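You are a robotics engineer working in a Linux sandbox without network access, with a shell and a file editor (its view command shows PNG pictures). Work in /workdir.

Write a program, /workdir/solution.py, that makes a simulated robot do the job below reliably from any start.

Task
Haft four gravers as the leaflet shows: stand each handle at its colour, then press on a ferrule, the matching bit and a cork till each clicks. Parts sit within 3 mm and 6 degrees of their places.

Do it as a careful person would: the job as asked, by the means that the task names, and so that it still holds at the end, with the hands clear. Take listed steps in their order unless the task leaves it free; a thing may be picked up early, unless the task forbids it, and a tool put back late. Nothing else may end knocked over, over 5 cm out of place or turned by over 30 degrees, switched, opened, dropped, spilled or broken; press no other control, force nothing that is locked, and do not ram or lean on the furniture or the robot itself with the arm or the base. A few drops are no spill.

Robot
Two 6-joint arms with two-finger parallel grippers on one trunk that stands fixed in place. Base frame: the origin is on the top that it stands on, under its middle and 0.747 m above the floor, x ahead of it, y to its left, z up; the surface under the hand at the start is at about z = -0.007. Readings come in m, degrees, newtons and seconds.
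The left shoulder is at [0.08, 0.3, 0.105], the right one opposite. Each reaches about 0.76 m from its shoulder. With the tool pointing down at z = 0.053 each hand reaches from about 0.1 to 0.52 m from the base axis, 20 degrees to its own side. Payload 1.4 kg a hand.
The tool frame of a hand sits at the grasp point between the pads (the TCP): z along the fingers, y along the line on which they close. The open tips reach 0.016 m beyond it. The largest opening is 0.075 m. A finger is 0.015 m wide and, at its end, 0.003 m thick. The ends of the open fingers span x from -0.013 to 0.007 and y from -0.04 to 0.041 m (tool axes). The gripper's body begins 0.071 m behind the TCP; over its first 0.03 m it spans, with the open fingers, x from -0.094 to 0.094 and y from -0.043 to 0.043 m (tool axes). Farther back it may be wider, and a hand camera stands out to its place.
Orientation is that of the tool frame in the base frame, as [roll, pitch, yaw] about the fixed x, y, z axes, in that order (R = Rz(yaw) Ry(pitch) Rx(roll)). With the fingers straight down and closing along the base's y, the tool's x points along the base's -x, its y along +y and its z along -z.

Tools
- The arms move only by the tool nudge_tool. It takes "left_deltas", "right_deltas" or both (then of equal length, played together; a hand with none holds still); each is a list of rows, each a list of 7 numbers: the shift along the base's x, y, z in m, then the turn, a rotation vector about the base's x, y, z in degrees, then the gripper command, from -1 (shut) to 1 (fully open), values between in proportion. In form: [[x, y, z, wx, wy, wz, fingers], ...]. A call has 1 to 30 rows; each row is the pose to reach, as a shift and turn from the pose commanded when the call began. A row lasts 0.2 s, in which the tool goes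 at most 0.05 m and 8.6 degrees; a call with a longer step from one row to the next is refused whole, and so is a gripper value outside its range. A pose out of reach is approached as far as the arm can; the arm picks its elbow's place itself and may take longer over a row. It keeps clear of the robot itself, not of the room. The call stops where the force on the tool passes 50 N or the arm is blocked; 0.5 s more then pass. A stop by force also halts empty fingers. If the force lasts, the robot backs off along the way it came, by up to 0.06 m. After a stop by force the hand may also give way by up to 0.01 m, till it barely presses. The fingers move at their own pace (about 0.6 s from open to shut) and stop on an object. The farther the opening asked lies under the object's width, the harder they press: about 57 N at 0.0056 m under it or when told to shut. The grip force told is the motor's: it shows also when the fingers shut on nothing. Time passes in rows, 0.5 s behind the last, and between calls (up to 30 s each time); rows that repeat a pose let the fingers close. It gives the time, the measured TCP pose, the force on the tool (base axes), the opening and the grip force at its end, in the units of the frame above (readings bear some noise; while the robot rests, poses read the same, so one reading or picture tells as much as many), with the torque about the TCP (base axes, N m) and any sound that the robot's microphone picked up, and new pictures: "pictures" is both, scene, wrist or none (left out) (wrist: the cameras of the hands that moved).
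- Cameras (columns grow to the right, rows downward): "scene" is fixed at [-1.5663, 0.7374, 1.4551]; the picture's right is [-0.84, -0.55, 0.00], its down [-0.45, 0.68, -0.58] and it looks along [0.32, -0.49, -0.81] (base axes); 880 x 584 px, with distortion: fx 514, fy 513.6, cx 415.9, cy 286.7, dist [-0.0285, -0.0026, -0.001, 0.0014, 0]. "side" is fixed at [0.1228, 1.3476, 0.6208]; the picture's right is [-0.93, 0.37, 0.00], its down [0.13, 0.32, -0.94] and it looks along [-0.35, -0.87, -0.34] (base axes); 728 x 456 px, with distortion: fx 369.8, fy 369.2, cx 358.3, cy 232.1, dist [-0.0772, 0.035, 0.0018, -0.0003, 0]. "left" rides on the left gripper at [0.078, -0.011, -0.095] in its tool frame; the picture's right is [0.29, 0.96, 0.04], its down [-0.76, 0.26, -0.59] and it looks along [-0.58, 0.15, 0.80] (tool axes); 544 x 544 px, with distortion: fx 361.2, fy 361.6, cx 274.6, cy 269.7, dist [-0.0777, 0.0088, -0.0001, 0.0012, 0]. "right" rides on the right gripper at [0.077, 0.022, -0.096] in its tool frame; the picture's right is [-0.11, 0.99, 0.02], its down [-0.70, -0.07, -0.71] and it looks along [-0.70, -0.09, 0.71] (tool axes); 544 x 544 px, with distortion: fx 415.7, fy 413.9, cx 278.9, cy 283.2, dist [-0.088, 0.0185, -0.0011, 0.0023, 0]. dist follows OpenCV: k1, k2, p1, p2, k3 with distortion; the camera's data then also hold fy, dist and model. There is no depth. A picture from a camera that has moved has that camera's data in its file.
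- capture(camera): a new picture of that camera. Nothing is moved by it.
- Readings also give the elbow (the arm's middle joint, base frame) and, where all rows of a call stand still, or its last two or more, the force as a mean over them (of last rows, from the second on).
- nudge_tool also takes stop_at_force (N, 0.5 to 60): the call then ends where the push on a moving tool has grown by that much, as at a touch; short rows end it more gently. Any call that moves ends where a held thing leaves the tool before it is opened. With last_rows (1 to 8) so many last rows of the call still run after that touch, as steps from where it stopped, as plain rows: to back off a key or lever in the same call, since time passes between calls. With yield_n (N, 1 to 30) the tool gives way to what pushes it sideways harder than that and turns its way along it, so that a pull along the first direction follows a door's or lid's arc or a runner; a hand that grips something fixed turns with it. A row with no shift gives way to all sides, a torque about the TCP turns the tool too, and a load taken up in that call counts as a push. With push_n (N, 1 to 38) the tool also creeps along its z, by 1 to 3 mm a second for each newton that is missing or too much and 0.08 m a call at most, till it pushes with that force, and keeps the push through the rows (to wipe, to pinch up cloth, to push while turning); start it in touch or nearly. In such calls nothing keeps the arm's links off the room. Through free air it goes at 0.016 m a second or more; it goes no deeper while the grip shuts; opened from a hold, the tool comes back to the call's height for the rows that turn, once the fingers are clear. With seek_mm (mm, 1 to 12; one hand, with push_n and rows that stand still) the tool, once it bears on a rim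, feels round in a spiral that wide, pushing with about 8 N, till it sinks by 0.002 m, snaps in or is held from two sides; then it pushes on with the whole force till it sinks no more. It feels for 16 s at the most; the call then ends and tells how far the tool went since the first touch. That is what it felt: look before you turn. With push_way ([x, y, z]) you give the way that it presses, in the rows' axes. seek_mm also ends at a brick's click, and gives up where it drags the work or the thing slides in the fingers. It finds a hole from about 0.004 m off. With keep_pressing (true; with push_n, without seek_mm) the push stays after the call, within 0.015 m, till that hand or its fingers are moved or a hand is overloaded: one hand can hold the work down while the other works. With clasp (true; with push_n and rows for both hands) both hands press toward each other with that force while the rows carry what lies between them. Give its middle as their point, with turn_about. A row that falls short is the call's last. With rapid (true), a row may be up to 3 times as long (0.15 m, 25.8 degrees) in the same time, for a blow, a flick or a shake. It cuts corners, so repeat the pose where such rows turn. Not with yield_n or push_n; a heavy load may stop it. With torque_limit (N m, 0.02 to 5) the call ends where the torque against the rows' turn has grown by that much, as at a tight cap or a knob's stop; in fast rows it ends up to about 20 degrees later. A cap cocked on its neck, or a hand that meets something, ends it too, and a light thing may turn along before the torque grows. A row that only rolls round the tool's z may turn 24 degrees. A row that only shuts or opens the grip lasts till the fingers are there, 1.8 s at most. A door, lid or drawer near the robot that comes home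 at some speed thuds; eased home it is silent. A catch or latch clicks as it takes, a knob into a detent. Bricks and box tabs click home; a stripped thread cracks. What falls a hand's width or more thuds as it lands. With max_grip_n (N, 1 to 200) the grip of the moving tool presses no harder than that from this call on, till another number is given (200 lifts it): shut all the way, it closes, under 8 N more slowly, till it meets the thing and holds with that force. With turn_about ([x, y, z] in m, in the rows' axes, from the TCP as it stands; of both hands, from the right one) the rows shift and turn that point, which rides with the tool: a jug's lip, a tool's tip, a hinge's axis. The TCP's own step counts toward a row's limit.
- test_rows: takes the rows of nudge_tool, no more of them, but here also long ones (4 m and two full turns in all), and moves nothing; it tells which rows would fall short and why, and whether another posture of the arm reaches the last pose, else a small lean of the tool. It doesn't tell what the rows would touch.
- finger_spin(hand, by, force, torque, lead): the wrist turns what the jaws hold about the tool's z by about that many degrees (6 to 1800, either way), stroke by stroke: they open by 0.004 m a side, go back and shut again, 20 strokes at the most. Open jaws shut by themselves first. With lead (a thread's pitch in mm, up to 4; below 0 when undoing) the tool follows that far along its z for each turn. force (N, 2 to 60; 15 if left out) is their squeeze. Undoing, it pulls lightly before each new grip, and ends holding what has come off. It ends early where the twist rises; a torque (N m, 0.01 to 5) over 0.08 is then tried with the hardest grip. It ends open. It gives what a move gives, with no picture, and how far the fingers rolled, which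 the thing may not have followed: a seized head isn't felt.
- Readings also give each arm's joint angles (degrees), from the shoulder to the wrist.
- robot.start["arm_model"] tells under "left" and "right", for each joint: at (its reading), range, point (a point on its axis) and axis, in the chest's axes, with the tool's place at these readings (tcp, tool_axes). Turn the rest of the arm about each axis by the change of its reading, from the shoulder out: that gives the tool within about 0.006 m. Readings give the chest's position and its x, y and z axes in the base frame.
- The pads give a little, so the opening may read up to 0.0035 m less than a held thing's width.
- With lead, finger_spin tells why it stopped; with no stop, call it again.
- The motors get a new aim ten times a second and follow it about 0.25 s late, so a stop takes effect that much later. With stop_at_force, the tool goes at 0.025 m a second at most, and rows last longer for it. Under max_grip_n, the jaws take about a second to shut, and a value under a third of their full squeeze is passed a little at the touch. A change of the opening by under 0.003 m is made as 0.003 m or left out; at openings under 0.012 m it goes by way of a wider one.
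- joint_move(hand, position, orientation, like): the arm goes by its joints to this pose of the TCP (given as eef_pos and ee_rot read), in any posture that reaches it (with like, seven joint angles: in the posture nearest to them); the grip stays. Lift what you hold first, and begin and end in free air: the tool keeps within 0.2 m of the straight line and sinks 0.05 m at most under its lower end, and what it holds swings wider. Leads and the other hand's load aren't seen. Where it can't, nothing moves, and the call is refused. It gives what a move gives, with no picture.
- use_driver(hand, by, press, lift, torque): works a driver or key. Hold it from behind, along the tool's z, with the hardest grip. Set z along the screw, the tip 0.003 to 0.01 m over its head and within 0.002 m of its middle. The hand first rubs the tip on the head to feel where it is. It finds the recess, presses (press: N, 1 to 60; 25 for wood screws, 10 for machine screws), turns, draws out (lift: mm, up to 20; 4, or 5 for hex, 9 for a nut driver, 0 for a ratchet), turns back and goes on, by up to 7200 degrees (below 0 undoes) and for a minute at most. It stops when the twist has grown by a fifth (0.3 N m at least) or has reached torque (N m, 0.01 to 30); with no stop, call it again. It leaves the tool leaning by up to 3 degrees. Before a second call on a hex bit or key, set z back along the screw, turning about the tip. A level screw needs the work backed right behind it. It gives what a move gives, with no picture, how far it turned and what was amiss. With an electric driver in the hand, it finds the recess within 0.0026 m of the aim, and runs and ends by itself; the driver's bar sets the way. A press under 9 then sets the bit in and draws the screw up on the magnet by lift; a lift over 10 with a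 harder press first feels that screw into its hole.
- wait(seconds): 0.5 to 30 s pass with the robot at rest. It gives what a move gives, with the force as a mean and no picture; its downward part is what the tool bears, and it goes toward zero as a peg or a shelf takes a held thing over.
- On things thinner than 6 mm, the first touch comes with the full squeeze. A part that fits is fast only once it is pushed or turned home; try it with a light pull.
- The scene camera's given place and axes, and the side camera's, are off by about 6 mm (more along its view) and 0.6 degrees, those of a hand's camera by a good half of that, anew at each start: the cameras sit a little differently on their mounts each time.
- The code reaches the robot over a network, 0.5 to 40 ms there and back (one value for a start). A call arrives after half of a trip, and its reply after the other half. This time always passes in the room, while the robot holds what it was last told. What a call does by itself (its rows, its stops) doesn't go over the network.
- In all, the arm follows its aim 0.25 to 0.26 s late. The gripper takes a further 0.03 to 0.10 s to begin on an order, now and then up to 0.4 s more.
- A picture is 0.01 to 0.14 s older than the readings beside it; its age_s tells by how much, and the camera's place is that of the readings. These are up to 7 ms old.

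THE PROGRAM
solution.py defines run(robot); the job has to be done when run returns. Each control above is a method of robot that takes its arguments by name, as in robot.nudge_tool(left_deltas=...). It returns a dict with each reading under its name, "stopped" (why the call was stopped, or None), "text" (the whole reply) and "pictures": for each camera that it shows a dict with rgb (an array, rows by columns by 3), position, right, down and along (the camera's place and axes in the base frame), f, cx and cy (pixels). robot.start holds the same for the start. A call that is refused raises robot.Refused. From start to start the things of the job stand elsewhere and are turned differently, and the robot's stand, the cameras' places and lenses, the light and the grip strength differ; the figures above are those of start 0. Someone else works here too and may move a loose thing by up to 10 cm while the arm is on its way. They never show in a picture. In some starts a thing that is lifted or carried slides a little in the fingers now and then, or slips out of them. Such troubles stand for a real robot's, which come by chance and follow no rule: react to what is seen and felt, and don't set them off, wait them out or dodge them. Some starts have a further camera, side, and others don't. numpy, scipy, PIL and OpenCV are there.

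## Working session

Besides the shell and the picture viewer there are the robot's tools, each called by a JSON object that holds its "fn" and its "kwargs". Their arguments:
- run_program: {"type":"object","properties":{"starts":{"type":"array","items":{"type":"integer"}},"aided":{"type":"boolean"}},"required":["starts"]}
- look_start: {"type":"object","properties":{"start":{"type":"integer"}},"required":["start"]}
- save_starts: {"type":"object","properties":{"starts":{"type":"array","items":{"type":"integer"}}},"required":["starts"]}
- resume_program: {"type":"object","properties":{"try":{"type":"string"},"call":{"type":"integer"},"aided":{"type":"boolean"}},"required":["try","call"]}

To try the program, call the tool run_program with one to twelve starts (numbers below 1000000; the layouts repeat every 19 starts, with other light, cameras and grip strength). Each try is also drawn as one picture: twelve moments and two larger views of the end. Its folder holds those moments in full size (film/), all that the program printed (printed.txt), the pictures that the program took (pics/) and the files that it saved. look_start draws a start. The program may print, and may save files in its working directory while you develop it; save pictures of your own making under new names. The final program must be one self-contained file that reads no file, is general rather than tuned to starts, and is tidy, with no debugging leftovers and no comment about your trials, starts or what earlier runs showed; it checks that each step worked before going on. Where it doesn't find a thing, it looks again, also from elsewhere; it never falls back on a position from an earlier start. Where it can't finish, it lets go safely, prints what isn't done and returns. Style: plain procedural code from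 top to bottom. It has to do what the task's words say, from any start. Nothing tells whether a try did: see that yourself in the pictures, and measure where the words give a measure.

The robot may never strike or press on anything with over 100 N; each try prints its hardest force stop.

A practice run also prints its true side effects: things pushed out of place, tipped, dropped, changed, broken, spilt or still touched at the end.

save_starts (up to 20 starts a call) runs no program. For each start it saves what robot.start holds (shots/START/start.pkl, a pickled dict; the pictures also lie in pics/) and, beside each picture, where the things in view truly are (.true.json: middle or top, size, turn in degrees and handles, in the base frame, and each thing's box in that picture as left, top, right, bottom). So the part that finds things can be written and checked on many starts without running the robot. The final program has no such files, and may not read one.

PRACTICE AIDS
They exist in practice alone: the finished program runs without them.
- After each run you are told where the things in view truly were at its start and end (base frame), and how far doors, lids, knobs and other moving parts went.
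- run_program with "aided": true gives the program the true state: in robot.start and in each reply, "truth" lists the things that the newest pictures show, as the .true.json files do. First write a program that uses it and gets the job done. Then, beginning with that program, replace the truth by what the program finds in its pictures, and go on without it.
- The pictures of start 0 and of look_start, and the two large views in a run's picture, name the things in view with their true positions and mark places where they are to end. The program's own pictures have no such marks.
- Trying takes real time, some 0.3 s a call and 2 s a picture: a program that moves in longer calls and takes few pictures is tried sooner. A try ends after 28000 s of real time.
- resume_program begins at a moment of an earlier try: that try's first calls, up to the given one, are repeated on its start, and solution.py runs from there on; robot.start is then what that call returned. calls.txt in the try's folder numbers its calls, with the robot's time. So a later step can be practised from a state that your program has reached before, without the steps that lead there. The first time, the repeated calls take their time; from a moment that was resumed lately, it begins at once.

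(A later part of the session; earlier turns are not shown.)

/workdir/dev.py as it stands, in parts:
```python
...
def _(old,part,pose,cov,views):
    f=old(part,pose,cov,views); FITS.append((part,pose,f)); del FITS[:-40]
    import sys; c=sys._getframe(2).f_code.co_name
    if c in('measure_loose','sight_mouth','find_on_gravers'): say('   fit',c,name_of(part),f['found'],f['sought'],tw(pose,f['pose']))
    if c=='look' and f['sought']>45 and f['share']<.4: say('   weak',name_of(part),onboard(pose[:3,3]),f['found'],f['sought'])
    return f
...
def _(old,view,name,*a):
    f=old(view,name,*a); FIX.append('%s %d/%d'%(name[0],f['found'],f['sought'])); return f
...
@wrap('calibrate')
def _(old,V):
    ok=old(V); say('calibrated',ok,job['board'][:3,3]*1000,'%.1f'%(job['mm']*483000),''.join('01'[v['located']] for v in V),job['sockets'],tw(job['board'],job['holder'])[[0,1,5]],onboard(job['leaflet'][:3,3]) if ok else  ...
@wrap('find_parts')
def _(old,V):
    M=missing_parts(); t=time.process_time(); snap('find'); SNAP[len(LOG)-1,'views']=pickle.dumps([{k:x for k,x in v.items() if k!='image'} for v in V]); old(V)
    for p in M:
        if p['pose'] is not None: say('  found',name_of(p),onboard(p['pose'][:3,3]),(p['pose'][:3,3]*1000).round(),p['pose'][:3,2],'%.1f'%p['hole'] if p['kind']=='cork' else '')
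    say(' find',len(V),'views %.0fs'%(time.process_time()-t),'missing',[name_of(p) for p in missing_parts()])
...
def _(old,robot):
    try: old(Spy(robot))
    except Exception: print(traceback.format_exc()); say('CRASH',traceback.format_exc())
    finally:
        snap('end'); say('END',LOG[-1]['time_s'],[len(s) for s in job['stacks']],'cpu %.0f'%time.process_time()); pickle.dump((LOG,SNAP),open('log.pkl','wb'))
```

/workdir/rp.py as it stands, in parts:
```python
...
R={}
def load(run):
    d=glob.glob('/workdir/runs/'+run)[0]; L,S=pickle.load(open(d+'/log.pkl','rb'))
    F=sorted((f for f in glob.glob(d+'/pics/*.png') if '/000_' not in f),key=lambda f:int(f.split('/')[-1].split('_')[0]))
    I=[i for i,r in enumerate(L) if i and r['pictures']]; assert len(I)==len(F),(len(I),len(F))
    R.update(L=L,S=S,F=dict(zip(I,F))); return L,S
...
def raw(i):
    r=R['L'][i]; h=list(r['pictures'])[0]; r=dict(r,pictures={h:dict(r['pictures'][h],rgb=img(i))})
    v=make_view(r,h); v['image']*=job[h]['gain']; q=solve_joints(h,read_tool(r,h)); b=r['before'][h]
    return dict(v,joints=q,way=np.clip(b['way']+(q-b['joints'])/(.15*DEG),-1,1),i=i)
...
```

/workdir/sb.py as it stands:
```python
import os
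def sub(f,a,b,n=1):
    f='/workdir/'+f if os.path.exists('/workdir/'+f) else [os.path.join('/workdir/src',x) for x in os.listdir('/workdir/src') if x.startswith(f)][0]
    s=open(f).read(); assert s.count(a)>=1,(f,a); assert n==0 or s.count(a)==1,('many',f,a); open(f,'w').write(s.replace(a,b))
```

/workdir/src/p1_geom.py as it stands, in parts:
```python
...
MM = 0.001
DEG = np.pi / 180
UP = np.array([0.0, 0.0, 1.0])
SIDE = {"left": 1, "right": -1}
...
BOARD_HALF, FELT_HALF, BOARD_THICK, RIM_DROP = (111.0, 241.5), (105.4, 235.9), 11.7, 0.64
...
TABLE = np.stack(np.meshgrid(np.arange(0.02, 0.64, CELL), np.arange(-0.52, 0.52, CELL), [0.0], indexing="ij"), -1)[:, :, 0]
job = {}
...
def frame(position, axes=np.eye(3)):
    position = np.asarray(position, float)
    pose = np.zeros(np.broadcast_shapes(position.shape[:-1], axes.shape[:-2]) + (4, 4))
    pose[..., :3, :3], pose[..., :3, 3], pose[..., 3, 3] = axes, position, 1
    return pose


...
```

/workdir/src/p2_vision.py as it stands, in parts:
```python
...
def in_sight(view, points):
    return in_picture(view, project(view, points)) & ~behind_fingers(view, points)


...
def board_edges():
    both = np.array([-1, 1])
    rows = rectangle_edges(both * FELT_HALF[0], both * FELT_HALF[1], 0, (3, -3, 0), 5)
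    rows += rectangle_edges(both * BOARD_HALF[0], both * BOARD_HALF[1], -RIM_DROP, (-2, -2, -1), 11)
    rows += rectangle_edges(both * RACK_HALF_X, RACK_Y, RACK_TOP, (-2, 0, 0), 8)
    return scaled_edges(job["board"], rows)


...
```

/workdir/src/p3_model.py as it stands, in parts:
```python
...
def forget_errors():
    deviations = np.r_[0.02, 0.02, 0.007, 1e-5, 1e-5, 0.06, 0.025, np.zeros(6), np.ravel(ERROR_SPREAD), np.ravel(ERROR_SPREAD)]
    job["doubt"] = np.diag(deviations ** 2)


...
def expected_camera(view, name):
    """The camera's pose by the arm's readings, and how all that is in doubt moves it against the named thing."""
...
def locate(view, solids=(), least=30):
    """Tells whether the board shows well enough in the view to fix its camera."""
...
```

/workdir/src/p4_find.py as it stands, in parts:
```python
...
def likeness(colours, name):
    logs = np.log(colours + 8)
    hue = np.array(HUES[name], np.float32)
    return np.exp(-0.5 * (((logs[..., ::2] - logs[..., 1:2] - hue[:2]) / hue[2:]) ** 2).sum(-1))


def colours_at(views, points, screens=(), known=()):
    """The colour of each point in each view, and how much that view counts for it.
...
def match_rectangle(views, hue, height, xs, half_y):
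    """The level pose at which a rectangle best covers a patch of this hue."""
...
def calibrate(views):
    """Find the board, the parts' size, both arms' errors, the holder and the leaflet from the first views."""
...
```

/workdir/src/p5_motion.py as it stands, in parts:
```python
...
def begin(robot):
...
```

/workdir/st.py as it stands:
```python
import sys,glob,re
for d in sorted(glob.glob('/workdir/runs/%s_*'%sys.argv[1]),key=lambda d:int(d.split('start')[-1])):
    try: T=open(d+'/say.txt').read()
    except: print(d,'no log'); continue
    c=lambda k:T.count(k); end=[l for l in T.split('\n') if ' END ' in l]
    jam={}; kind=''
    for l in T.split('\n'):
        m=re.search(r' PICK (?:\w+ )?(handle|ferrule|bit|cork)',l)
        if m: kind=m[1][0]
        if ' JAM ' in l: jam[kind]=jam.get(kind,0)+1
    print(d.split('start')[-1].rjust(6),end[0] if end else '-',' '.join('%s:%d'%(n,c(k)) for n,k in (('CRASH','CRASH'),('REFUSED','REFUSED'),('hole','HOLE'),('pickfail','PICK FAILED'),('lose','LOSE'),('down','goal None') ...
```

{"fn": "run_program", "kwargs": {"starts": [29,11,12,32,14,15,16,17,18]}}

```text
start 29: the program ran to its end; ended at 90 s after 32 calls; force stops 0; side effects: none; picture: runs/011_start29/film.png
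truly, at the start (base frame, m): red banded handle middle [0.327, 0.147, 0.042], turned -92.0 degrees; blue banded handle middle [0.221, 0.151, 0.042], turned -92.0 degrees; green banded handle middle [0.372, 0.114, 0.042], turned 64.0 degrees; yellow banded handle middle [0.274, 0.149, 0.042], turned -92.0 degrees; red banded bit middle [0.26, -0.235, 0.057], turned -92.0 degrees; blue banded bit middle [0.313, -0.237, 0.057], turned 24.0 degrees; cork guard middle [0.309, 0.09, 0.017], turned 100.0 degrees; green banded bit middle [0.207, -0.233, 0.057], turned -92.0 degrees; cork guard middle [0.42, -0.146, 0.008], turned -16.0 degrees; yellow banded bit middle [0.365, -0.239, 0.057], turned -46.0 degrees; cork guard middle [0.395, -0.245, 0.017], turned 95.0 degrees; graver parts board middle [0.293, -0.044, 0.013], turned -92.0 degrees; iron hafting holder middle [0.293, -0.044, 0.021], turned -92.0 degrees; graver leaflet middle [0.574, -0.04, 0.13], turned -89.0 degrees; label feeder middle [0.323, 0.325, -0.224], turned -92.0 degrees; red bell box middle [0.438, 0.371, -0.224], turned -92.0 degrees
truly, at the end (base frame, m): red banded handle middle [0.327, 0.147, 0.042], turned -92.0 degrees; blue banded handle middle [0.221, 0.151, 0.042], turned -92.0 degrees; green banded handle middle [0.372, 0.114, 0.042], turned 64.0 degrees; yellow banded handle middle [0.274, 0.149, 0.042], turned -92.0 degrees; brass ferrule middle [0.217, 0.067, 0.014], turned 145.0 degrees; red banded bit middle [0.26, -0.235, 0.057], turned -92.0 degrees; cork guard middle [0.274, -0.268, 0.017], turned -19.0 degrees; brass ferrule middle [0.217, -0.015, 0.014], turned -92.0 degrees; blue banded bit middle [0.313, -0.237, 0.057], turned 24.0 degrees; cork guard middle [0.309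, 0.09, 0.017], turned 100.0 degrees; brass ferrule middle [0.215, -0.068, 0.014], turned -92.0 degrees; green banded bit middle [0.207, -0.233, 0.057], turned -92.0 degrees; cork guard middle [0.42, -0.146, 0.008], turned -16.0 degrees; brass ferrule middle [0.214, -0.12, 0.014], turned -92.0 degrees; yellow banded bit middle [0.365, -0.239, 0.057], turned -46.0 degrees; cork guard middle [0.395, -0.245, 0.017], turned 95.0 degrees
Traceback (most recent call last):
  File "solution.py", line 1915, in _
    try: old(Spy(robot))
         ~~~^^^^^^^^^^^^
  File "solution.py", line 1798, in run
    if survey():
       ~~~~~~^^
  File "solution.py", line 1613, in survey
    search(views)
    ~~~~~~^^^^^^^
  File "solution.py", line 1830, in <lambda>
    old=globals()[name]; globals()[name]=lambda *a,**k: f(old,*a,**k)
                                                        ~^^^^^^^^^^^^
  File "solution.py", line 1867, in _
    def _(old,*a): say('SEARCH',[name_of(p) for p in missing_parts()],job['holder_known']); return old(*a)
                                                                                                   ~~~^^^^
  File "solution.py", line 1595, in search
    find_parts(views, leniency)
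    ~~~~~~~~~~^^^^^^^^^^^^^^^^^
  File "solution.py", line 1830, in <lambda>
    old=globals()[name]; globals()[name]=lambda *a,**k: f(old,*a,**k)
                                                        ~^^^^^^^^^^^^
TypeError: _() takes 2 positional arguments but 3 were given

start 11: the program ran to its end; ended at 92 s after 32 calls; force stops 0; side effects: none; picture: runs/011_start11/film.png
truly, at the start (base frame, m): red banded handle middle [0.272, 0.222, 0.045], turned -94.0 degrees; blue banded handle middle [0.165, 0.229, 0.045], turned -94.0 degrees; green banded handle middle [0.324, 0.173, 0.045], turned 174.0 degrees; yellow banded handle middle [0.219, 0.226, 0.045], turned -94.0 degrees; brass ferrule middle [0.178, 0.127, 0.017], turned -167.0 degrees; red banded bit middle [0.194, -0.163, 0.061], turned -127.0 degrees; cork guard middle [0.242, 0.178, 0.019], turned -71.0 degrees; brass ferrule middle [0.157, 0.061, 0.017], turned -94.0 degrees; blue banded bit middle [0.301, -0.17, 0.061], turned -94.0 degrees; cork guard middle [0.337, 0.121, 0.019], turned -76.0 degrees; brass ferrule middle [0.153, 0.008, 0.017], turned -94.0 degrees; green banded bit middle [0.14, -0.16, 0.061], turned -94.0 degrees; cork guard middle [0.32, -0.255, 0.008], turned -150.0 degrees; brass ferrule middle [0.15, -0.046, 0.017], turned -94.0 degrees; yellow banded bit middle [0.247, -0.166, 0.061], turned -94.0 degrees; cork guard middle [0.367, -0.172, 0.008], turned -96.0 degrees
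truly, at the end (base frame, m): red banded handle middle [0.272, 0.222, 0.045], turned -94.0 degrees; blue banded handle middle [0.165, 0.229, 0.045], turned -94.0 degrees; green banded handle middle [0.324, 0.173, 0.045], turned 174.0 degrees; yellow banded handle middle [0.219, 0.226, 0.045], turned -94.0 degrees; brass ferrule middle [0.178, 0.127, 0.017], turned -167.0 degrees; red banded bit middle [0.194, -0.163, 0.061], turned -127.0 degrees; cork guard middle [0.242, 0.178, 0.019], turned -71.0 degrees; brass ferrule middle [0.157, 0.061, 0.017], turned -94.0 degrees; blue banded bit middle [0.301, -0.17, 0.061], turned -94.0 degrees; cork guard middle [0.337, 0.121, 0.019], turned -76.0 degrees; brass ferrule middle [0.153, 0.008, 0.017], turned -94.0 degrees; green banded bit middle [0.14, -0.16, 0.061], turned -94.0 degrees; cork guard middle [0.32, -0.255, 0.008], turned -150.0 degrees; brass ferrule middle [0.15, -0.046, 0.017], turned -94.0 degrees; yellow banded bit middle [0.247, -0.166, 0.061], turned -94.0 degrees; cork guard middle [0.367, -0.172, 0.008], turned -96.0 degrees
Traceback (most recent call last):
  File "solution.py", line 1915, in _
    try: old(Spy(robot))
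         ~~~^^^^^^^^^^^^
  File "solution.py", line 1798, in run
    if survey():
       ~~~~~~^^
  File "solution.py", line 1613, in survey
    search(views)
    ~~~~~~^^^^^^^
  File "solution.py", line 1830, in <lambda>
    old=globals()[name]; globals()[name]=lambda *a,**k: f(old,*a,**k)
                                                        ~^^^^^^^^^^^^
  File "solution.py", line 1867, in _
    def _(old,*a): say('SEARCH',[name_of(p) for p in missing_parts()],job['holder_known']); return old(*a)
                                                                                                   ~~~^^^^
  File "solution.py", line 1595, in search
    find_parts(views, leniency)
    ~~~~~~~~~~^^^^^^^^^^^^^^^^^
  File "solution.py", line 1830, in <lambda>
    old=globals()[name]; globals()[name]=lambda *a,**k: f(old,*a,**k)
                                                        ~^^^^^^^^^^^^
TypeError: _() takes 2 positional arguments but 3 were given

start 12: the program ran to its end; ended at 81 s after 32 calls; force stops 0; side effects: none; picture: runs/011_start12/film.png
truly, at the start (base frame, m): red banded handle middle [0.366, 0.126, 0.04], turned -92.0 degrees; blue banded handle middle [0.19, 0.185, 0.028], turned -67.0 degrees; green banded handle middle [0.43, 0.041, 0.04], turned 127.0 degrees; yellow banded handle middle [0.312, 0.128, 0.04], turned -92.0 degrees; brass ferrule middle [0.256, 0.015, 0.011], turned -92.0 degrees; red banded bit middle [0.298, -0.263, 0.055], turned 113.0 degrees; cork guard middle [0.337, 0.074, 0.014], turned -67.0 degrees; blue banded bit middle [0.352, -0.265, 0.055], turned -40.0 degrees; cork guard middle [0.416, -0.045, 0.017], turned -92.0 degrees; green banded bit middle [0.405, -0.267, 0.055],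 turned -26.0 degrees; cork guard middle [0.484, -0.14, 0.002], turned -160.0 degrees; cork guard middle [0.47, -0.101, 0.002], turned -174.0 degrees; graver parts board middle [0.332, -0.069, 0.01], turned -92.0 degrees; iron hafting holder middle [0.332, -0.069, 0.018], turned -92.0 degrees; graver leaflet middle [0.624, -0.098, 0.126], turned -93.0 degrees; label feeder middle [0.361, 0.301, -0.227], turned -92.0 degrees
truly, at the end (base frame, m): red banded handle middle [0.366, 0.126, 0.04], turned -92.0 degrees; blue banded handle middle [0.19, 0.185, 0.028], turned -67.0 degrees; green banded handle middle [0.43, 0.041, 0.04], turned 127.0 degrees; yellow banded handle middle [0.312, 0.128, 0.04], turned -92.0 degrees; brass ferrule middle [0.256, 0.015, 0.011], turned -92.0 degrees; red banded bit middle [0.298, -0.263, 0.055], turned 113.0 degrees; cork guard middle [0.337, 0.074, 0.014], turned -67.0 degrees; brass ferrule middle [0.255, -0.039, 0.011], turned -92.0 degrees; blue banded bit middle [0.352, -0.265, 0.055], turned -40.0 degrees; cork guard middle [0.416, -0.045, 0.017], turned -92.0 degrees; brass ferrule middle [0.253, -0.093, 0.011], turned -92.0 degrees; green banded bit middle [0.405, -0.267, 0.055], turned -26.0 degrees; cork guard middle [0.484, -0.14, 0.002], turned -160.0 degrees; brass ferrule middle [0.251, -0.146, 0.011], turned -92.0 degrees; yellow banded bit middle [0.244, -0.261, 0.055], turned 137.0 degrees; cork guard middle [0.47, -0.101, 0.002], turned -174.0 degrees
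Traceback (most recent call last):
  File "solution.py", line 1915, in _
    try: old(Spy(robot))
         ~~~^^^^^^^^^^^^
  File "solution.py", line 1798, in run
    if survey():
       ~~~~~~^^
  File "solution.py", line 1613, in survey
    search(views)
    ~~~~~~^^^^^^^
  File "solution.py", line 1830, in <lambda>
    old=globals()[name]; globals()[name]=lambda *a,**k: f(old,*a,**k)
                                                        ~^^^^^^^^^^^^
  File "solution.py", line 1867, in _
    def _(old,*a): say('SEARCH',[name_of(p) for p in missing_parts()],job['holder_known']); return old(*a)
                                                                                                   ~~~^^^^
  File "solution.py", line 1595, in search
    find_parts(views, leniency)
    ~~~~~~~~~~^^^^^^^^^^^^^^^^^
  File "solution.py", line 1830, in <lambda>
    old=globals()[name]; globals()[name]=lambda *a,**k: f(old,*a,**k)
                                                        ~^^^^^^^^^^^^
TypeError: _() takes 2 positional arguments but 3 were given

start 32: the program ran to its end; ended at 454 s after 265 calls; force stops 0; side effects: none; picture: runs/011_start32/film.png
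truly, at the start (base frame, m): red banded handle middle [0.337, 0.072, 0.043], turned -97.0 degrees; blue banded handle middle [0.284, 0.047, 0.043], turned -53.0 degrees; green banded handle middle [0.388, 0.066, 0.043], turned -97.0 degrees; yellow banded handle middle [0.232, 0.063, 0.043], turned 111.0 degrees; red banded bit middle [0.187, -0.284, 0.058], turned 99.0 degrees; blue banded bit middle [0.34, -0.303, 0.058], turned -97.0 degrees; cork guard middle [0.364, 0.035, 0.018], turned 164.0 degrees; green banded bit middle [0.289, -0.297, 0.058], turned 77.0 degrees; cork guard middle [0.39, -0.237, 0.012], turned -30.0 degrees; yellow banded bit middle [0.238, -0.29, 0.058], turned 52.0 degrees; cork guard middle [0.429, -0.222, 0.008], turned -155.0 degrees; graver leaflet middle [0.56, -0.144, 0.132], turned -97.0 degrees; graver parts board middle [0.288, -0.109, 0.015], turned -97.0 degrees; iron hafting holder middle [0.288, -0.109, 0.023], turned -97.0 degrees; label feeder middle [0.351, 0.256, -0.221], turned -97.0 degrees; red bell box middle [0.471, 0.291, -0.221], turned -97.0 degrees
truly, at the end (base frame, m): red banded handle middle [0.303, -0.033, 0.051], turned -127.0 degrees; blue banded handle middle [0.296, -0.084, 0.051], turned -70.0 degrees; green banded handle middle [0.289, -0.135, 0.051], turned -128.0 degrees; yellow banded handle middle [0.283, -0.186, 0.051], turned 96.0 degrees; red banded bit middle [0.188, -0.284, 0.058], turned 99.0 degrees; cork guard middle [0.324, 0.031, 0.018], turned 156.0 degrees; brass ferrule middle [0.303, -0.033, 0.078], turned -73.0 degrees; blue banded bit middle [0.34, -0.304, 0.058], turned -97.0 degrees; cork guard middle [0.364, 0.035, 0.018], turned 164.0 degrees; brass ferrule middle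 [0.263, 0.065, 0.016], turned -73.0 degrees; green banded bit middle [0.289, -0.297, 0.058], turned 77.0 degrees; cork guard middle [0.39, -0.237, 0.012], turned -29.0 degrees; yellow banded bit middle [0.238, -0.29, 0.058], turned 52.0 degrees; cork guard middle [0.429, -0.222, 0.008], turned -155.0 degrees; iron hafting holder middle [0.288, -0.109, 0.023], turned -97.0 degrees; graver parts board middle [0.288, -0.109, 0.015], turned -97.0 degrees
Traceback (most recent call last):
  File "solution.py", line 1915, in _
    try: old(Spy(robot))
         ~~~^^^^^^^^^^^^
  File "solution.py", line 1799, in run
    haft_gravers()
    ~~~~~~~~~~~~^^
  File "solution.py", line 1783, in haft_gravers
    setbacks += 0 if search() else 4
                     ~~~~~~^^
  File "solution.py", line 1830, in <lambda>
    old=globals()[name]; globals()[name]=lambda *a,**k: f(old,*a,**k)
                                                        ~^^^^^^^^^^^^
  File "solution.py", line 1867, in _
    def _(old,*a): say('SEARCH',[name_of(p) for p in missing_parts()],job['holder_known']); return old(*a)
                                                                                                   ~~~^^^^
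  File "solution.py", line 1595, in search
    find_parts(views, leniency)
    ~~~~~~~~~~^^^^^^^^^^^^^^^^^
  File "solution.py", line 1830, in <lambda>
    old=globals()[name]; globals()[name]=lambda *a,**k: f(old,*a,**k)
                                                        ~^^^^^^^^^^^^
TypeError: _() takes 2 positional arguments but 3 were given

start 14: the program ran to its end; ended at 96 s after 33 calls; force stops 0; side effects: none; picture: runs/011_start14/film.png
truly, at the start (base frame, m): red banded handle middle [0.342, 0.121, 0.043], turned -88.0 degrees; blue banded handle middle [0.178, 0.112, 0.031], turned -88.0 degrees; green banded handle middle [0.393, 0.067, 0.043], turned -27.0 degrees; yellow banded handle middle [0.289, 0.119, 0.043], turned -88.0 degrees; red banded bit middle [0.247, -0.289, 0.055], turned 44.0 degrees; cork guard middle [0.402, 0.01, 0.021], turned -88.0 degrees; blue banded bit middle [0.305, -0.267, 0.058], turned -77.0 degrees; cork guard middle [0.325, 0.059, 0.017], turned 83.0 degrees; green banded bit middle [0.411, -0.262, 0.058], turned -142.0 degrees; cork guard middle [0.471, -0.213, 0.006], turned -119.0 degrees; yellow banded bit middle [0.358, -0.264, 0.058], turned -149.0 degrees; cork guard middle [0.436, -0.338, 0.006], turned 132.0 degrees; graver parts board middle [0.324, -0.073, 0.014], turned -88.0 degrees; iron hafting holder middle [0.324, -0.073, 0.022], turned -88.0 degrees; graver leaflet middle [0.599, -0.036, 0.13], turned -89.0 degrees; label feeder middle [0.324, 0.297, -0.223], turned -88.0 degrees
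truly, at the end (base frame, m): red banded handle middle [0.342, 0.121, 0.043], turned -88.0 degrees; blue banded handle middle [0.178, 0.112, 0.031], turned -88.0 degrees; green banded handle middle [0.393, 0.067, 0.043], turned -27.0 degrees; yellow banded handle middle [0.289, 0.119, 0.043], turned -88.0 degrees; brass ferrule middle [0.243, 0.003, 0.015], turned -88.0 degrees; red banded bit middle [0.247, -0.289, 0.055], turned 44.0 degrees; cork guard middle [0.402, 0.01, 0.021], turned -88.0 degrees; brass ferrule middle [0.245, -0.05, 0.015], turned -88.0 degrees; blue banded bit middle [0.305, -0.267, 0.058], turned -77.0 degrees; cork guard middle [0.325, 0.059, 0.017], turned 83.0 degrees; brass ferrule middle [0.248, -0.103, 0.015], turned -88.0 degrees; green banded bit middle [0.411, -0.262, 0.058], turned -142.0 degrees; cork guard middle [0.471, -0.213, 0.006], turned -119.0 degrees; brass ferrule middle [0.25, -0.156, 0.015], turned -88.0 degrees; yellow banded bit middle [0.358, -0.264, 0.058], turned -149.0 degrees; iron hafting holder middle [0.324, -0.073, 0.022], turned -88.0 degrees
truly, parts that move: brown carton right bottom flap turns from 90 (shut) to 0 (open) degrees: -0 at the start, -0 to -0 on the way, -0 at the end
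Traceback (most recent call last):
  File "solution.py", line 1915, in _
    try: old(Spy(robot))
         ~~~^^^^^^^^^^^^
  File "solution.py", line 1798, in run
    if survey():
       ~~~~~~^^
  File "solution.py", line 1613, in survey
    search(views)
    ~~~~~~^^^^^^^
  File "solution.py", line 1830, in <lambda>
    old=globals()[name]; globals()[name]=lambda *a,**k: f(old,*a,**k)
                                                        ~^^^^^^^^^^^^
  File "solution.py", line 1867, in _
    def _(old,*a): say('SEARCH',[name_of(p) for p in missing_parts()],job['holder_known']); return old(*a)
                                                                                                   ~~~^^^^
  File "solution.py", line 1595, in search
    find_parts(views, leniency)
    ~~~~~~~~~~^^^^^^^^^^^^^^^^^
  File "solution.py", line 1830, in <lambda>
    old=globals()[name]; globals()[name]=lambda *a,**k: f(old,*a,**k)
                                                        ~^^^^^^^^^^^^
TypeError: _() takes 2 positional arguments but 3 were given

start 15: the program ran to its end; ended at 78 s after 32 calls; force stops 0; side effects: none; picture: runs/011_start15/film.png
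truly, at the start (base frame, m): red banded handle middle [0.393, 0.136, 0.041], turned 1.0 degrees; blue banded handle middle [0.141, 0.205, 0.029], turned 90.0 degrees; green banded handle middle [0.328, 0.142, 0.041], turned -123.0 degrees; yellow banded handle middle [0.254, 0.16, 0.041], turned -86.0 degrees; red banded bit middle [0.356, -0.185, 0.056], turned -1.0 degrees; cork guard middle [0.248, 0.114, 0.016], turned -124.0 degrees; blue banded bit middle [0.304, -0.19, 0.056], turned -111.0 degrees; cork guard middle [0.392, 0.033, 0.019], turned -85.0 degrees; green banded bit middle [0.253, -0.194, 0.056], turned 69.0 degrees; cork guard middle [0.409, -0.264, 0.004], turned -25.0 degrees; yellow banded bit middle [0.408, -0.181, 0.056], turned 146.0 degrees; graver leaflet middle [0.609, -0.071, 0.129], turned -82.0 degrees; graver parts board middle [0.315, 0.0, 0.012], turned -85.0 degrees; iron hafting holder middle [0.315, 0.0, 0.02], turned -85.0 degrees; address label middle [0.274, 0.368, -0.187], turned -85.0 degrees; label feeder middle [0.3, 0.37, -0.224], turned -85.0 degrees
truly, at the end (base frame, m): red banded handle middle [0.393, 0.136, 0.041], turned 1.0 degrees; blue banded handle middle [0.141, 0.205, 0.029], turned 90.0 degrees; green banded handle middle [0.328, 0.142, 0.041], turned -123.0 degrees; yellow banded handle middle [0.254, 0.16, 0.041], turned -86.0 degrees; red banded bit middle [0.356, -0.185, 0.056], turned -1.0 degrees; cork guard middle [0.248, 0.114, 0.016], turned -124.0 degrees; brass ferrule middle [0.237, 0.02, 0.013], turned -85.0 degrees; blue banded bit middle [0.304, -0.19, 0.056], turned -111.0 degrees; cork guard middle [0.392, 0.033, 0.019], turned -85.0 degrees; brass ferrule middle [0.242, -0.032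, 0.013], turned -85.0 degrees; green banded bit middle [0.253, -0.194, 0.056], turned 69.0 degrees; cork guard middle [0.409, -0.264, 0.004], turned -25.0 degrees; brass ferrule middle [0.246, -0.083, 0.013], turned -85.0 degrees; yellow banded bit middle [0.408, -0.181, 0.056], turned 146.0 degrees; cork guard middle [0.472, -0.034, 0.004], turned 135.0 degrees; iron hafting holder middle [0.315, 0.0, 0.02], turned -85.0 degrees
Traceback (most recent call last):
  File "solution.py", line 1915, in _
    try: old(Spy(robot))
         ~~~^^^^^^^^^^^^
  File "solution.py", line 1798, in run
    if survey():
       ~~~~~~^^
  File "solution.py", line 1613, in survey
    search(views)
    ~~~~~~^^^^^^^
  File "solution.py", line 1830, in <lambda>
    old=globals()[name]; globals()[name]=lambda *a,**k: f(old,*a,**k)
                                                        ~^^^^^^^^^^^^
  File "solution.py", line 1867, in _
    def _(old,*a): say('SEARCH',[name_of(p) for p in missing_parts()],job['holder_known']); return old(*a)
                                                                                                   ~~~^^^^
  File "solution.py", line 1595, in search
    find_parts(views, leniency)
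    ~~~~~~~~~~^^^^^^^^^^^^^^^^^
  File "solution.py", line 1830, in <lambda>
    old=globals()[name]; globals()[name]=lambda *a,**k: f(old,*a,**k)
                                                        ~^^^^^^^^^^^^
TypeError: _() takes 2 positional arguments but 3 were given

start 16: the program ran to its end; ended at 91 s after 32 calls; force stops 0; side effects: none; picture: runs/011_start16/film.png
truly, at the start (base frame, m): red banded handle middle [0.37, 0.211, 0.037], turned -93.0 degrees; blue banded handle middle [0.318, 0.157, 0.037], turned -49.0 degrees; green banded handle middle [0.423, 0.209, 0.037], turned -93.0 degrees; yellow banded handle middle [0.273, 0.162, 0.037], turned 122.0 degrees; red banded bit middle [0.299, -0.173, 0.053], turned -93.0 degrees; cork guard middle [0.388, 0.169, 0.011], turned -26.0 degrees; blue banded bit middle [0.353, -0.176, 0.053], turned 65.0 degrees; cork guard middle [0.443, 0.159, 0.011], turned -69.0 degrees; green banded bit middle [0.406, -0.178, 0.053], turned 99.0 degrees; cork guard middle [0.463, -0.03, 0.003], turned -2.0 degrees; yellow banded bit middle [0.246, -0.171, 0.053], turned 43.0 degrees; cork guard middle [0.458, -0.17, 0.0], turned -112.0 degrees; iron hafting holder middle [0.335, 0.019, 0.016], turned -93.0 degrees; graver parts board middle [0.335, 0.019, 0.008], turned -93.0 degrees; graver leaflet middle [0.601, -0.014, 0.124], turned -90.0 degrees; label feeder middle [0.367, 0.388, -0.229], turned -93.0 degrees
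truly, at the end (base frame, m): red banded handle middle [0.37, 0.211, 0.037], turned -93.0 degrees; blue banded handle middle [0.318, 0.157, 0.037], turned -49.0 degrees; green banded handle middle [0.423, 0.209, 0.037], turned -93.0 degrees; yellow banded handle middle [0.273, 0.162, 0.037], turned 122.0 degrees; brass ferrule middle [0.261, 0.102, 0.009], turned -93.0 degrees; red banded bit middle [0.299, -0.173, 0.053], turned -93.0 degrees; cork guard middle [0.388, 0.169, 0.011], turned -26.0 degrees; brass ferrule middle [0.258, 0.049, 0.009], turned -93.0 degrees; blue banded bit middle [0.353, -0.176, 0.053], turned 65.0 degrees; cork guard middle [0.443, 0.159, 0.011], turned -69.0 degrees; brass ferrule middle [0.256, -0.004, 0.009], turned -93.0 degrees; green banded bit middle [0.406, -0.178, 0.053], turned 99.0 degrees; cork guard middle [0.463, -0.03, 0.003], turned -2.0 degrees; brass ferrule middle [0.254, -0.057, 0.009], turned -93.0 degrees; yellow banded bit middle [0.246, -0.171, 0.053], turned 43.0 degrees; cork guard middle [0.458, -0.17, 0.0], turned -112.0 degrees
Traceback (most recent call last):
  File "solution.py", line 1915, in _
    try: old(Spy(robot))
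         ~~~^^^^^^^^^^^^
  File "solution.py", line 1798, in run
    if survey():
       ~~~~~~^^
  File "solution.py", line 1613, in survey
    search(views)
    ~~~~~~^^^^^^^
  File "solution.py", line 1830, in <lambda>
    old=globals()[name]; globals()[name]=lambda *a,**k: f(old,*a,**k)
                                                        ~^^^^^^^^^^^^
  File "solution.py", line 1867, in _
    def _(old,*a): say('SEARCH',[name_of(p) for p in missing_parts()],job['holder_known']); return old(*a)
                                                                                                   ~~~^^^^
  File "solution.py", line 1595, in search
    find_parts(views, leniency)
    ~~~~~~~~~~^^^^^^^^^^^^^^^^^
  File "solution.py", line 1830, in <lambda>
    old=globals()[name]; globals()[name]=lambda *a,**k: f(old,*a,**k)
                                                        ~^^^^^^^^^^^^
TypeError: _() takes 2 positional arguments but 3 were given

start 17: the program ran to its end; ended at 969 s after 595 calls; force stops 0; side effects: none; picture: runs/011_start17/film.png
truly, at the start (base frame, m): red banded handle middle [0.331, 0.159, 0.036], turned 126.0 degrees; blue banded handle middle [0.208, 0.126, 0.036], turned -21.0 degrees; green banded handle middle [0.358, 0.212, 0.036], turned -80.0 degrees; yellow banded handle middle [0.254, 0.194, 0.036], turned -80.0 degrees; red banded bit middle [0.427, -0.165, 0.051], turned 69.0 degrees; cork guard middle [0.278, 0.15, 0.01], turned 149.0 degrees; blue banded bit middle [0.271, -0.193, 0.051], turned 120.0 degrees; cork guard middle [0.35, 0.281, -0.001], turned 149.0 degrees; green banded bit middle [0.364, -0.196, 0.048], turned -4.0 degrees; cork guard middle [0.454, -0.002, -0.001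], turned -78.0 degrees; yellow banded bit middle [0.323, -0.184, 0.051], turned 153.0 degrees; cork guard middle [0.469, -0.112, -0.001], turned 12.0 degrees; graver leaflet middle [0.616, -0.075, 0.123], turned -80.0 degrees; iron hafting holder middle [0.315, 0.01, 0.015], turned -80.0 degrees; graver parts board middle [0.315, 0.01, 0.007], turned -80.0 degrees; label feeder middle [0.264, 0.377, -0.23], turned -80.0 degrees
truly, at the end (base frame, m): red banded handle middle [0.305, 0.088, 0.043], turned 111.0 degrees; blue banded handle middle [0.315, 0.036, 0.043], turned -52.0 degrees; green banded handle middle [0.324, -0.015, 0.043], turned -111.0 degrees; yellow banded handle middle [0.333, -0.067, 0.043], turned -109.0 degrees; brass ferrule middle [0.305, 0.088, 0.071], turned -65.0 degrees; red banded bit middle [0.305, 0.088, 0.106], turned 36.0 degrees; cork guard middle [0.333, -0.067, 0.146], turned -178.0 degrees; brass ferrule middle [0.315, 0.036, 0.071], turned -64.0 degrees; blue banded bit middle [0.315, 0.036, 0.106], turned 91.0 degrees; cork guard middle [0.305, 0.088, 0.146], turned -75.0 degrees; brass ferrule middle [0.324, -0.015, 0.071], turned -65.0 degrees; green banded bit middle [0.324, -0.015, 0.106], turned -51.0 degrees; cork guard middle [0.324, -0.015, 0.146], turned -165.0 degrees; brass ferrule middle [0.333, -0.067, 0.071], turned -5.0 degrees; yellow banded bit middle [0.333, -0.067, 0.106], turned -132.0 degrees; cork guard middle [0.266, -0.125, 0.01], turned 45.0 degrees
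Traceback (most recent call last):
  File "solution.py", line 1915, in _
    try: old(Spy(robot))
         ~~~^^^^^^^^^^^^
  File "solution.py", line 1799, in run
    haft_gravers()
    ~~~~~~~~~~~~^^
  File "solution.py", line 1783, in haft_gravers
    setbacks += 0 if search() else 4
                     ~~~~~~^^
  File "solution.py", line 1830, in <lambda>
    old=globals()[name]; globals()[name]=lambda *a,**k: f(old,*a,**k)
                                                        ~^^^^^^^^^^^^
  File "solution.py", line 1867, in _
    def _(old,*a): say('SEARCH',[name_of(p) for p in missing_parts()],job['holder_known']); return old(*a)
                                                                                                   ~~~^^^^
  File "solution.py", line 1595, in search
    find_parts(views, leniency)
    ~~~~~~~~~~^^^^^^^^^^^^^^^^^
  File "solution.py", line 1830, in <lambda>
    old=globals()[name]; globals()[name]=lambda *a,**k: f(old,*a,**k)
                                                        ~^^^^^^^^^^^^
TypeError: _() takes 2 positional arguments but 3 were given

start 18: the program ran to its end; ended at 759 s after 462 calls; force stops 0; side effects: none; picture: runs/011_start18/film.png
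truly, at the start (base frame, m): red banded handle middle [0.281, 0.217, 0.035], turned -76.0 degrees; blue banded handle middle [0.132, 0.147, 0.024], turned -110.0 degrees; green banded handle middle [0.22, 0.143, 0.035], turned 123.0 degrees; yellow banded handle middle [0.341, 0.193, 0.035], turned -23.0 degrees; red banded bit middle [0.27, -0.173, 0.05], turned -13.0 degrees; cork guard middle [0.311, 0.162, 0.01], turned 131.0 degrees; blue banded bit middle [0.321, -0.161, 0.05], turned 6.0 degrees; cork guard middle [0.372, 0.072, 0.014], turned -76.0 degrees; green banded bit middle [0.371, -0.149, 0.05], turned -96.0 degrees; cork guard middle [0.413, 0.062, -0.001], turned 27.0 degrees; yellow banded bit middle [0.421, -0.136, 0.05], turned -119.0 degrees; cork guard middle [0.416, -0.174, 0.01], turned 107.0 degrees; iron hafting holder middle [0.301, 0.028, 0.015], turned -76.0 degrees; graver parts board middle [0.301, 0.028, 0.007], turned -76.0 degrees; graver leaflet middle [0.572, 0.012, 0.124], turned -73.0 degrees; red tape gun middle [0.448, -0.333, -0.238], turned 15.0 degrees
truly, at the end (base frame, m): red banded handle middle [0.286, 0.104, 0.043], turned -92.0 degrees; blue banded handle middle [0.299, 0.054, 0.043], turned -139.0 degrees; green banded handle middle [0.312, 0.004, 0.043], turned 92.0 degrees; yellow banded handle middle [0.325, -0.047, 0.043], turned -53.0 degrees; brass ferrule middle [0.286, 0.104, 0.07], turned -61.0 degrees; red banded bit middle [0.287, 0.104, 0.104], turned -43.0 degrees; cork guard middle [0.349, -0.003, 0.01], turned -151.0 degrees; brass ferrule middle [0.299, 0.054, 0.07], turned -60.0 degrees; blue banded bit middle [0.299, 0.054, 0.104], turned 9.0 degrees; cork guard middle [0.287, 0.104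, 0.144], turned -62.0 degrees; brass ferrule middle [0.312, 0.004, 0.07], turned -61.0 degrees; green banded bit middle [0.312, 0.004, 0.104], turned -67.0 degrees; cork guard middle [0.413, 0.062, -0.001], turned 27.0 degrees; yellow banded bit middle [0.325, -0.047, 0.104], turned -104.0 degrees; cork guard middle [0.414, -0.173, 0.01], turned 148.0 degrees; iron hafting holder middle [0.301, 0.028, 0.015], turned -76.0 degrees
Traceback (most recent call last):
  File "solution.py", line 1915, in _
    try: old(Spy(robot))
         ~~~^^^^^^^^^^^^
  File "solution.py", line 1799, in run
    haft_gravers()
    ~~~~~~~~~~~~^^
  File "solution.py", line 1783, in haft_gravers
    setbacks += 0 if search() else 4
                     ~~~~~~^^
  File "solution.py", line 1830, in <lambda>
    old=globals()[name]; globals()[name]=lambda *a,**k: f(old,*a,**k)
                                                        ~^^^^^^^^^^^^
  File "solution.py", line 1867, in _
    def _(old,*a): say('SEARCH',[name_of(p) for p in missing_parts()],job['holder_known']); return old(*a)
                                                                                                   ~~~^^^^
  File "solution.py", line 1595, in search
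    find_parts(views, leniency)
    ~~~~~~~~~~^^^^^^^^^^^^^^^^^
  File "solution.py", line 1830, in <lambda>
    old=globals()[name]; globals()[name]=lambda *a,**k: f(old,*a,**k)
                                                        ~^^^^^^^^^^^^
TypeError: _() takes 2 positional arguments but 3 were given
```

```bash
cd /workdir && python - <<'E'
from sb import sub
sub('dev.py',"def _(old,V):\n    M=missing","def _(old,V,*a):\n    M=missing")
sub('dev.py',"for v in V]); old(V)","for v in V]); old(V,*a)")
sub('dev.py',"print(traceback.format_exc());","print(traceback.format_exc()[-200:]);")
E
grep -H " find \|calibrated" runs/011_*/say.txt | cut -c6-170; grep -h " find 12" runs/010_*/say.txt; python st.py 011
```

```text
011_start11/say.txt:30 calibrated True [236.4  27.1  10.9] 481.9 111111111111 ['red', 'blue', 'green', 'yellow'] [-0.2  0.5  0.1] [179  79  -6]
011_start11/say.txt:30  find 12 views 28s missing ['blue handle', 'ferrule', 'ferrule', 'ferrule', 'ferrule']
011_start12/say.txt:30 calibrated True [324.9 -66.1   8.3] 488.2 111111111111 ['red', 'blue', 'green', 'yellow'] [0. 0. 0.] [196 -18  -6]
011_start12/say.txt:30  find 12 views 15s missing ['red bit']
011_start14/say.txt:30 calibrated True [328.4 -21.9   9.8] 481.5 001101011110 ['red', 'blue', 'green', 'yellow'] [  1.2 -55.4  -0. ] [180 -28  -6]
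011_start14/say.txt:30  find 12 views 80s missing ['red bit', 'blue bit', 'green bit', 'yellow bit', 'cork']
011_start15/say.txt:30 calibrated True [310.9   7.9   7.8] 471.9 111111111111 ['red', 'blue', 'green', 'yellow'] [0.1 0.  0. ] [ 192 -100   -6]
011_start15/say.txt:30  find 12 views 11s missing ['blue handle']
011_start16/say.txt:30 calibrated True [337.2  24.7   6.2] 483.9 111111111111 ['red', 'blue', 'green', 'yellow'] [ 0.1 -0.   0. ] [171 -26  -6]
011_start16/say.txt:30  find 12 views 28s missing ['cork']
011_start17/say.txt:30 calibrated True [320.3  12.7   2.9] 479.9 111111111111 ['red', 'blue', 'green', 'yellow'] [0.1 0.  0. ] [ 186 -137   -6]
011_start17/say.txt:30  find 12 views 18s missing []
011_start18/say.txt:30 calibrated True [293.6  29.4   1.9] 471.0 111111111111 ['red', 'blue', 'green', 'yellow'] [0.1 0.2 0. ] [164 -84  -6]
011_start18/say.txt:30  find 12 views 11s missing []
011_start29/say.txt:30 calibrated True [302.8 -41.8  10.5] 479.7 111111111111 ['red', 'blue', 'green', 'yellow'] [0.1 0.1 0. ] [184   8  -6]
011_start29/say.txt:30  find 12 views 24s missing ['cork']
011_start32/say.txt:30 calibrated True [ 288.4 -112.3   11.7] 466.3 111111111111 ['red', 'blue', 'green', 'yellow'] [0.  0.1 0. ] [179   0  -6]
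011_start32/say.txt:30  find 12 views 22s missing []
30  find 12 views 17s missing []
30  find 12 views 13s missing []
30  find 12 views 56s missing ['ferrule', 'ferrule', 'yellow bit']
30  find 12 views 16s missing []
30  find 12 views 14s missing []
30  find 12 views 12s missing []
30  find 12 views 21s missing []
30  find 12 views 19s missing []
30  find 12 views 14s missing ['red handle', 'green handle']
    11 32 END 91.6 [0, 0, 0, 0] cpu 33 CRASH:1 jam {}
    12 32 END 80.5 [0, 0, 0, 0] cpu 19 CRASH:1 jam {}
    14 33 END 95.7 [0, 0, 0, 0] cpu 85 CRASH:1 jam {}
    15 32 END 77.9 [0, 0, 0, 0] cpu 16 CRASH:1 jam {}
    16 32 END 91.3 [0, 0, 0, 0] cpu 32 CRASH:1 jam {}
    17 595 END 969.4 [4, 3, 4, 4] cpu 97 CRASH:1 lose:1 down:1 jam {'f': 2, 'c': 8}
    18 462 END 759.4 [4, 3, 3, 3] cpu 69 CRASH:1 hole:1 lose:1 thud:1 slip:1 stop:1 jam {'f': 4}
    29 32 END 89.5 [0, 0, 0, 0] cpu 28 CRASH:1 jam {}
    32 265 END 453.6 [2, 2, 1, 1] cpu 58 CRASH:1 lose:1 down:1 jam {'f': 1}
```

```bash
cd /workdir && cat >> rp.py <<'E'
class Fake:
    def __init__(s,L): s.start=L[0]
def survey_views(n=12):
    begin(Fake(R['L'])); V=[]
    for i in sorted(R['F'])[:n]: V.append(raw(i))
    return V
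E
cat > t5.py <<'E'
from rp import *
load('011_start14'); V=survey_views()
mr=lib.match_rectangle
def m(views,hue,height,*a):
    P=mr(views,hue,height,*a); print('match',hue,P[:3,3]*1000,np.arctan2(P[1,0],P[0,0])/DEG)
    if hue=='felt':
        c,w=colours_at(views,TABLE+height*UP); im=(c*w[...,None]).sum(0)/(w.sum(0)[...,None]+1e-6)
        votes=(w*likeness(c,hue)).sum(0)
        cv2.imwrite('v/m.png',cv2.resize(np.vstack([im[::-1,::-1,::-1],np.dstack([votes[::-1,::-1]*255]*3)]),None,fx=2,fy=2))
    return P
lib.match_rectangle=m
fo=lib.fix_on
def f(v,*a):
    r=fo(v,*a); print(v['i'],v['hand'][0],'%d/%d'%(r['found'],r['sought']),v['located'],job['board'][:3,3]*1000,'%.3f'%(job['mm']*1000)) if N[0]<26 else 0; N[0]+=1; return r
N=[0]; lib.fix_on=f
print(calibrate(V))
E
python t5.py
```

```text
match felt [322.5 -22.5   5. ] 4.0
14 l 246/342 True [325.82 -19.91   6.53] 1.005
25 r 209/339 True [326.26 -18.68   7.03] 1.005
29 r 184/347 False [326.26 -18.68   7.03] 1.005
29 r 186/346 False [326.26 -18.68   7.03] 1.005
27 r 191/268 True [327.24 -17.95   6.72] 1.005
21 r 185/260 True [324.96 -17.31   6.9 ] 1.003
10 l 165/250 True [326.94 -18.     7.64] 1.001
23 r 151/229 False [326.94 -18.     7.64] 1.001
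23 r 151/228 False [326.94 -18.     7.64] 1.001
8 l 185/259 True [329.92 -20.79   8.98] 0.998
12 l 98/194 False [329.92 -20.79   8.98] 0.998
12 l 104/192 False [329.92 -20.79   8.98] 0.998
6 l 94/195 False [329.92 -20.79   8.98] 0.998
6 l 90/194 False [329.92 -20.79   8.98] 0.998
19 r 90/155 False [329.92 -20.79   8.98] 0.998
19 r 89/152 False [329.92 -20.79   8.98] 0.998
4 l 24/87 False [329.92 -20.79   8.98] 0.998
29 r 186/337 False [329.92 -20.79   8.98] 0.998
29 r 187/347 False [329.92 -20.79   8.98] 0.998
23 r 149/228 True [329.16 -20.66   9.27] 0.998
12 l 96/194 False [329.16 -20.66   9.27] 0.998
12 l 104/192 False [329.16 -20.66   9.27] 0.998
6 l 94/195 False [329.16 -20.66   9.27] 0.998
6 l 90/194 False [329.16 -20.66   9.27] 0.998
19 r 65/156 False [329.16 -20.66   9.27] 0.998
19 r 89/152 False [329.16 -20.66   9.27] 0.998
match grey [330.   -77.5   34.77] 0.0
match grey [502.5  -47.5    3.64] 0.0
True[ WARN:0@1.527] global loadsave.cpp:1063 imwrite_ Unsupported depth image for selected encoder is fallbacked to CV_8U.
```

View /workdir/v/m.png

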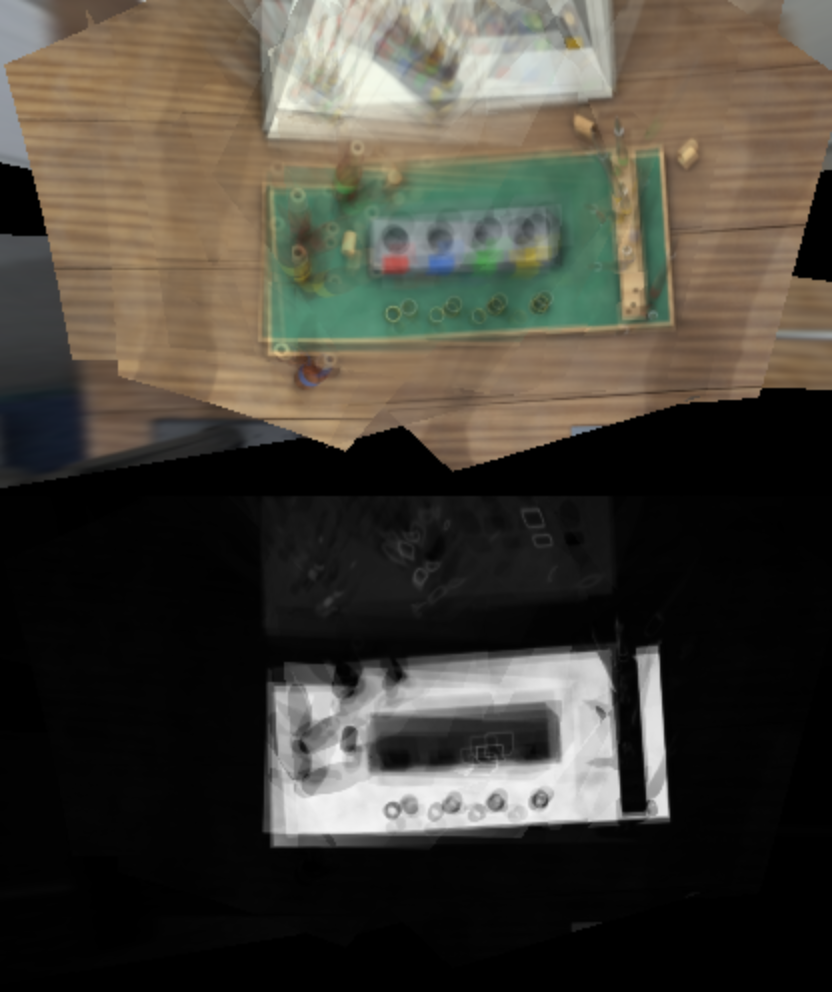

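```bash
cd /workdir && cat > e1.py <<'E'
from sb import sub
sub('p4','''    job["board"] = match_rectangle(views, "felt", 5 * MM, np.array([-1, 1]) * FELT_HALF[0] * MM, FELT_HALF[1] * MM)
    for adrift in ("board", "board", None):
        job["adrift"] = adrift
        forget_errors()
        waiting = sorted(views, key=lambda view: -in_sight(view, board_edges()[:, :3]).sum())
        for least in (160, 110, 60):
            waiting = [view for view in waiting if not locate(view, least=least)]
''','''    felt = match_rectangle(views, "felt", 5 * MM, np.array([-1, 1]) * FELT_HALF[0] * MM, FELT_HALF[1] * MM)
    guesses = [felt @ frame([0, aside, 0]) for aside in (0, -0.025, -0.05, 0.025)]
    fit_board(views, max(guesses, key=lambda guess: fit_board(views, guess)))
''')
sub('p4','''def calibrate(views):''','''def fit_board(views, guess):
    """Fit the board, the parts' size and both arms' errors to the views. Gives how many edge points agree."""
    job.update(board=guess, mm=MM)
    for hand in SIDE:
        job[hand]["errors"] = np.zeros((6, 6))
    for adrift in ("board", "board", None):
        job["adrift"] = adrift
        forget_errors()
        waiting = sorted(views, key=lambda view: -in_sight(view, board_edges()[:, :3]).sum())
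        for least in (160, 110, 60):
            waiting = [view for view in waiting if not locate(view, least=least)]
    return sum(view["found"] for view in views if view["located"])


def calibrate(views):''')
sub('p3','''        view["camera"], view["located"] = expected_camera(view, name)[0], True''','''        view.update(camera=expected_camera(view, name)[0], located=True, found=fit["found"])''')
E
python e1.py; cat > t5.py <<'E'
from rp import *
import multiprocessing as mp
fb=lib.fit_board
def one(d):
    load(d); V=survey_views(); S=[]
    def f(V,g): r=fb(V,g); S.append((r,round(job['board'][1,3]*1000))); return r
    lib.fit_board=f; t=time.process_time(); ok=calibrate(V)
    return '%s %s %s %s %.0fs'%(d,ok,S[:4],''.join('01'[v['located']] for v in V),time.process_time()-t)
with mp.Pool(2) as P: print('\n'.join(P.map(one,[d[5:] for r in sys.argv[1:] for d in sorted(glob.glob('runs/%s*'%r))])))
E
python t5.py 010 011
```

```text
010_start1 True [(2221, -33), (2221, -34), (2222, -34), (2221, -33)] 111111111111 11s
010_start2 True [(2561, 20), (2561, 19), (2561, 19), (2561, 20)] 111111111111 11s
010_start3 True [(1419, -82), (1421, -82), (1416, -82), (1414, -81)] 011111111111 18s
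010_start4 True [(2159, 56), (2160, 56), (1140, 9), (2160, 56)] 111111111111 14s
010_start5 True [(2602, 8), (2602, 8), (1175, -46), (2604, 8)] 111111111111 14s
010_start6 True [(1977, -73), (1976, -73), (1795, -72), (1976, -73)] 011111111111 12s
010_start7 True [(2071, -57), (2072, -57), (2072, -57), (1879, -26)] 011111111111 14s
010_start8 True [(2540, -17), (2539, -17), (2537, -17), (2539, -17)] 111111111111 10s
010_start9 True [(1877, 48), (1876, 48), (1881, 47), (1364, 74)] 111111111111 17s
011_start11 True [(1417, 27), (1417, 27), (1416, 27), (1419, 27)] 111111111111 17s
011_start12 True [(2362, -66), (2361, -66), (2361, -66), (2361, -66)] 111111111111 12s
011_start14 True [(1327, -22), (2411, -77), (2405, -78), (1326, -21)] 011111111111 15s
011_start15 True [(2168, 8), (2169, 7), (2171, 7), (2169, 8)] 111111111111 11s
011_start16 True [(2403, 25), (2402, 24), (2403, 23), (2403, 25)] 111111111111 11s
011_start17 True [(2552, 13), (2553, 13), (2561, 12), (2552, 13)] 111111111111 11s
011_start18 True [(2285, 29), (2283, 29), (2288, 28), (2284, 30)] 111111111111 11s
011_start29 True [(2355, -42), (2354, -42), (1407, -91), (2355, -42)] 111111111111 12s
011_start32 True [(2344, -112), (2345, -112), (2343, -112), (2342, -112)] 111111111111 11s
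```

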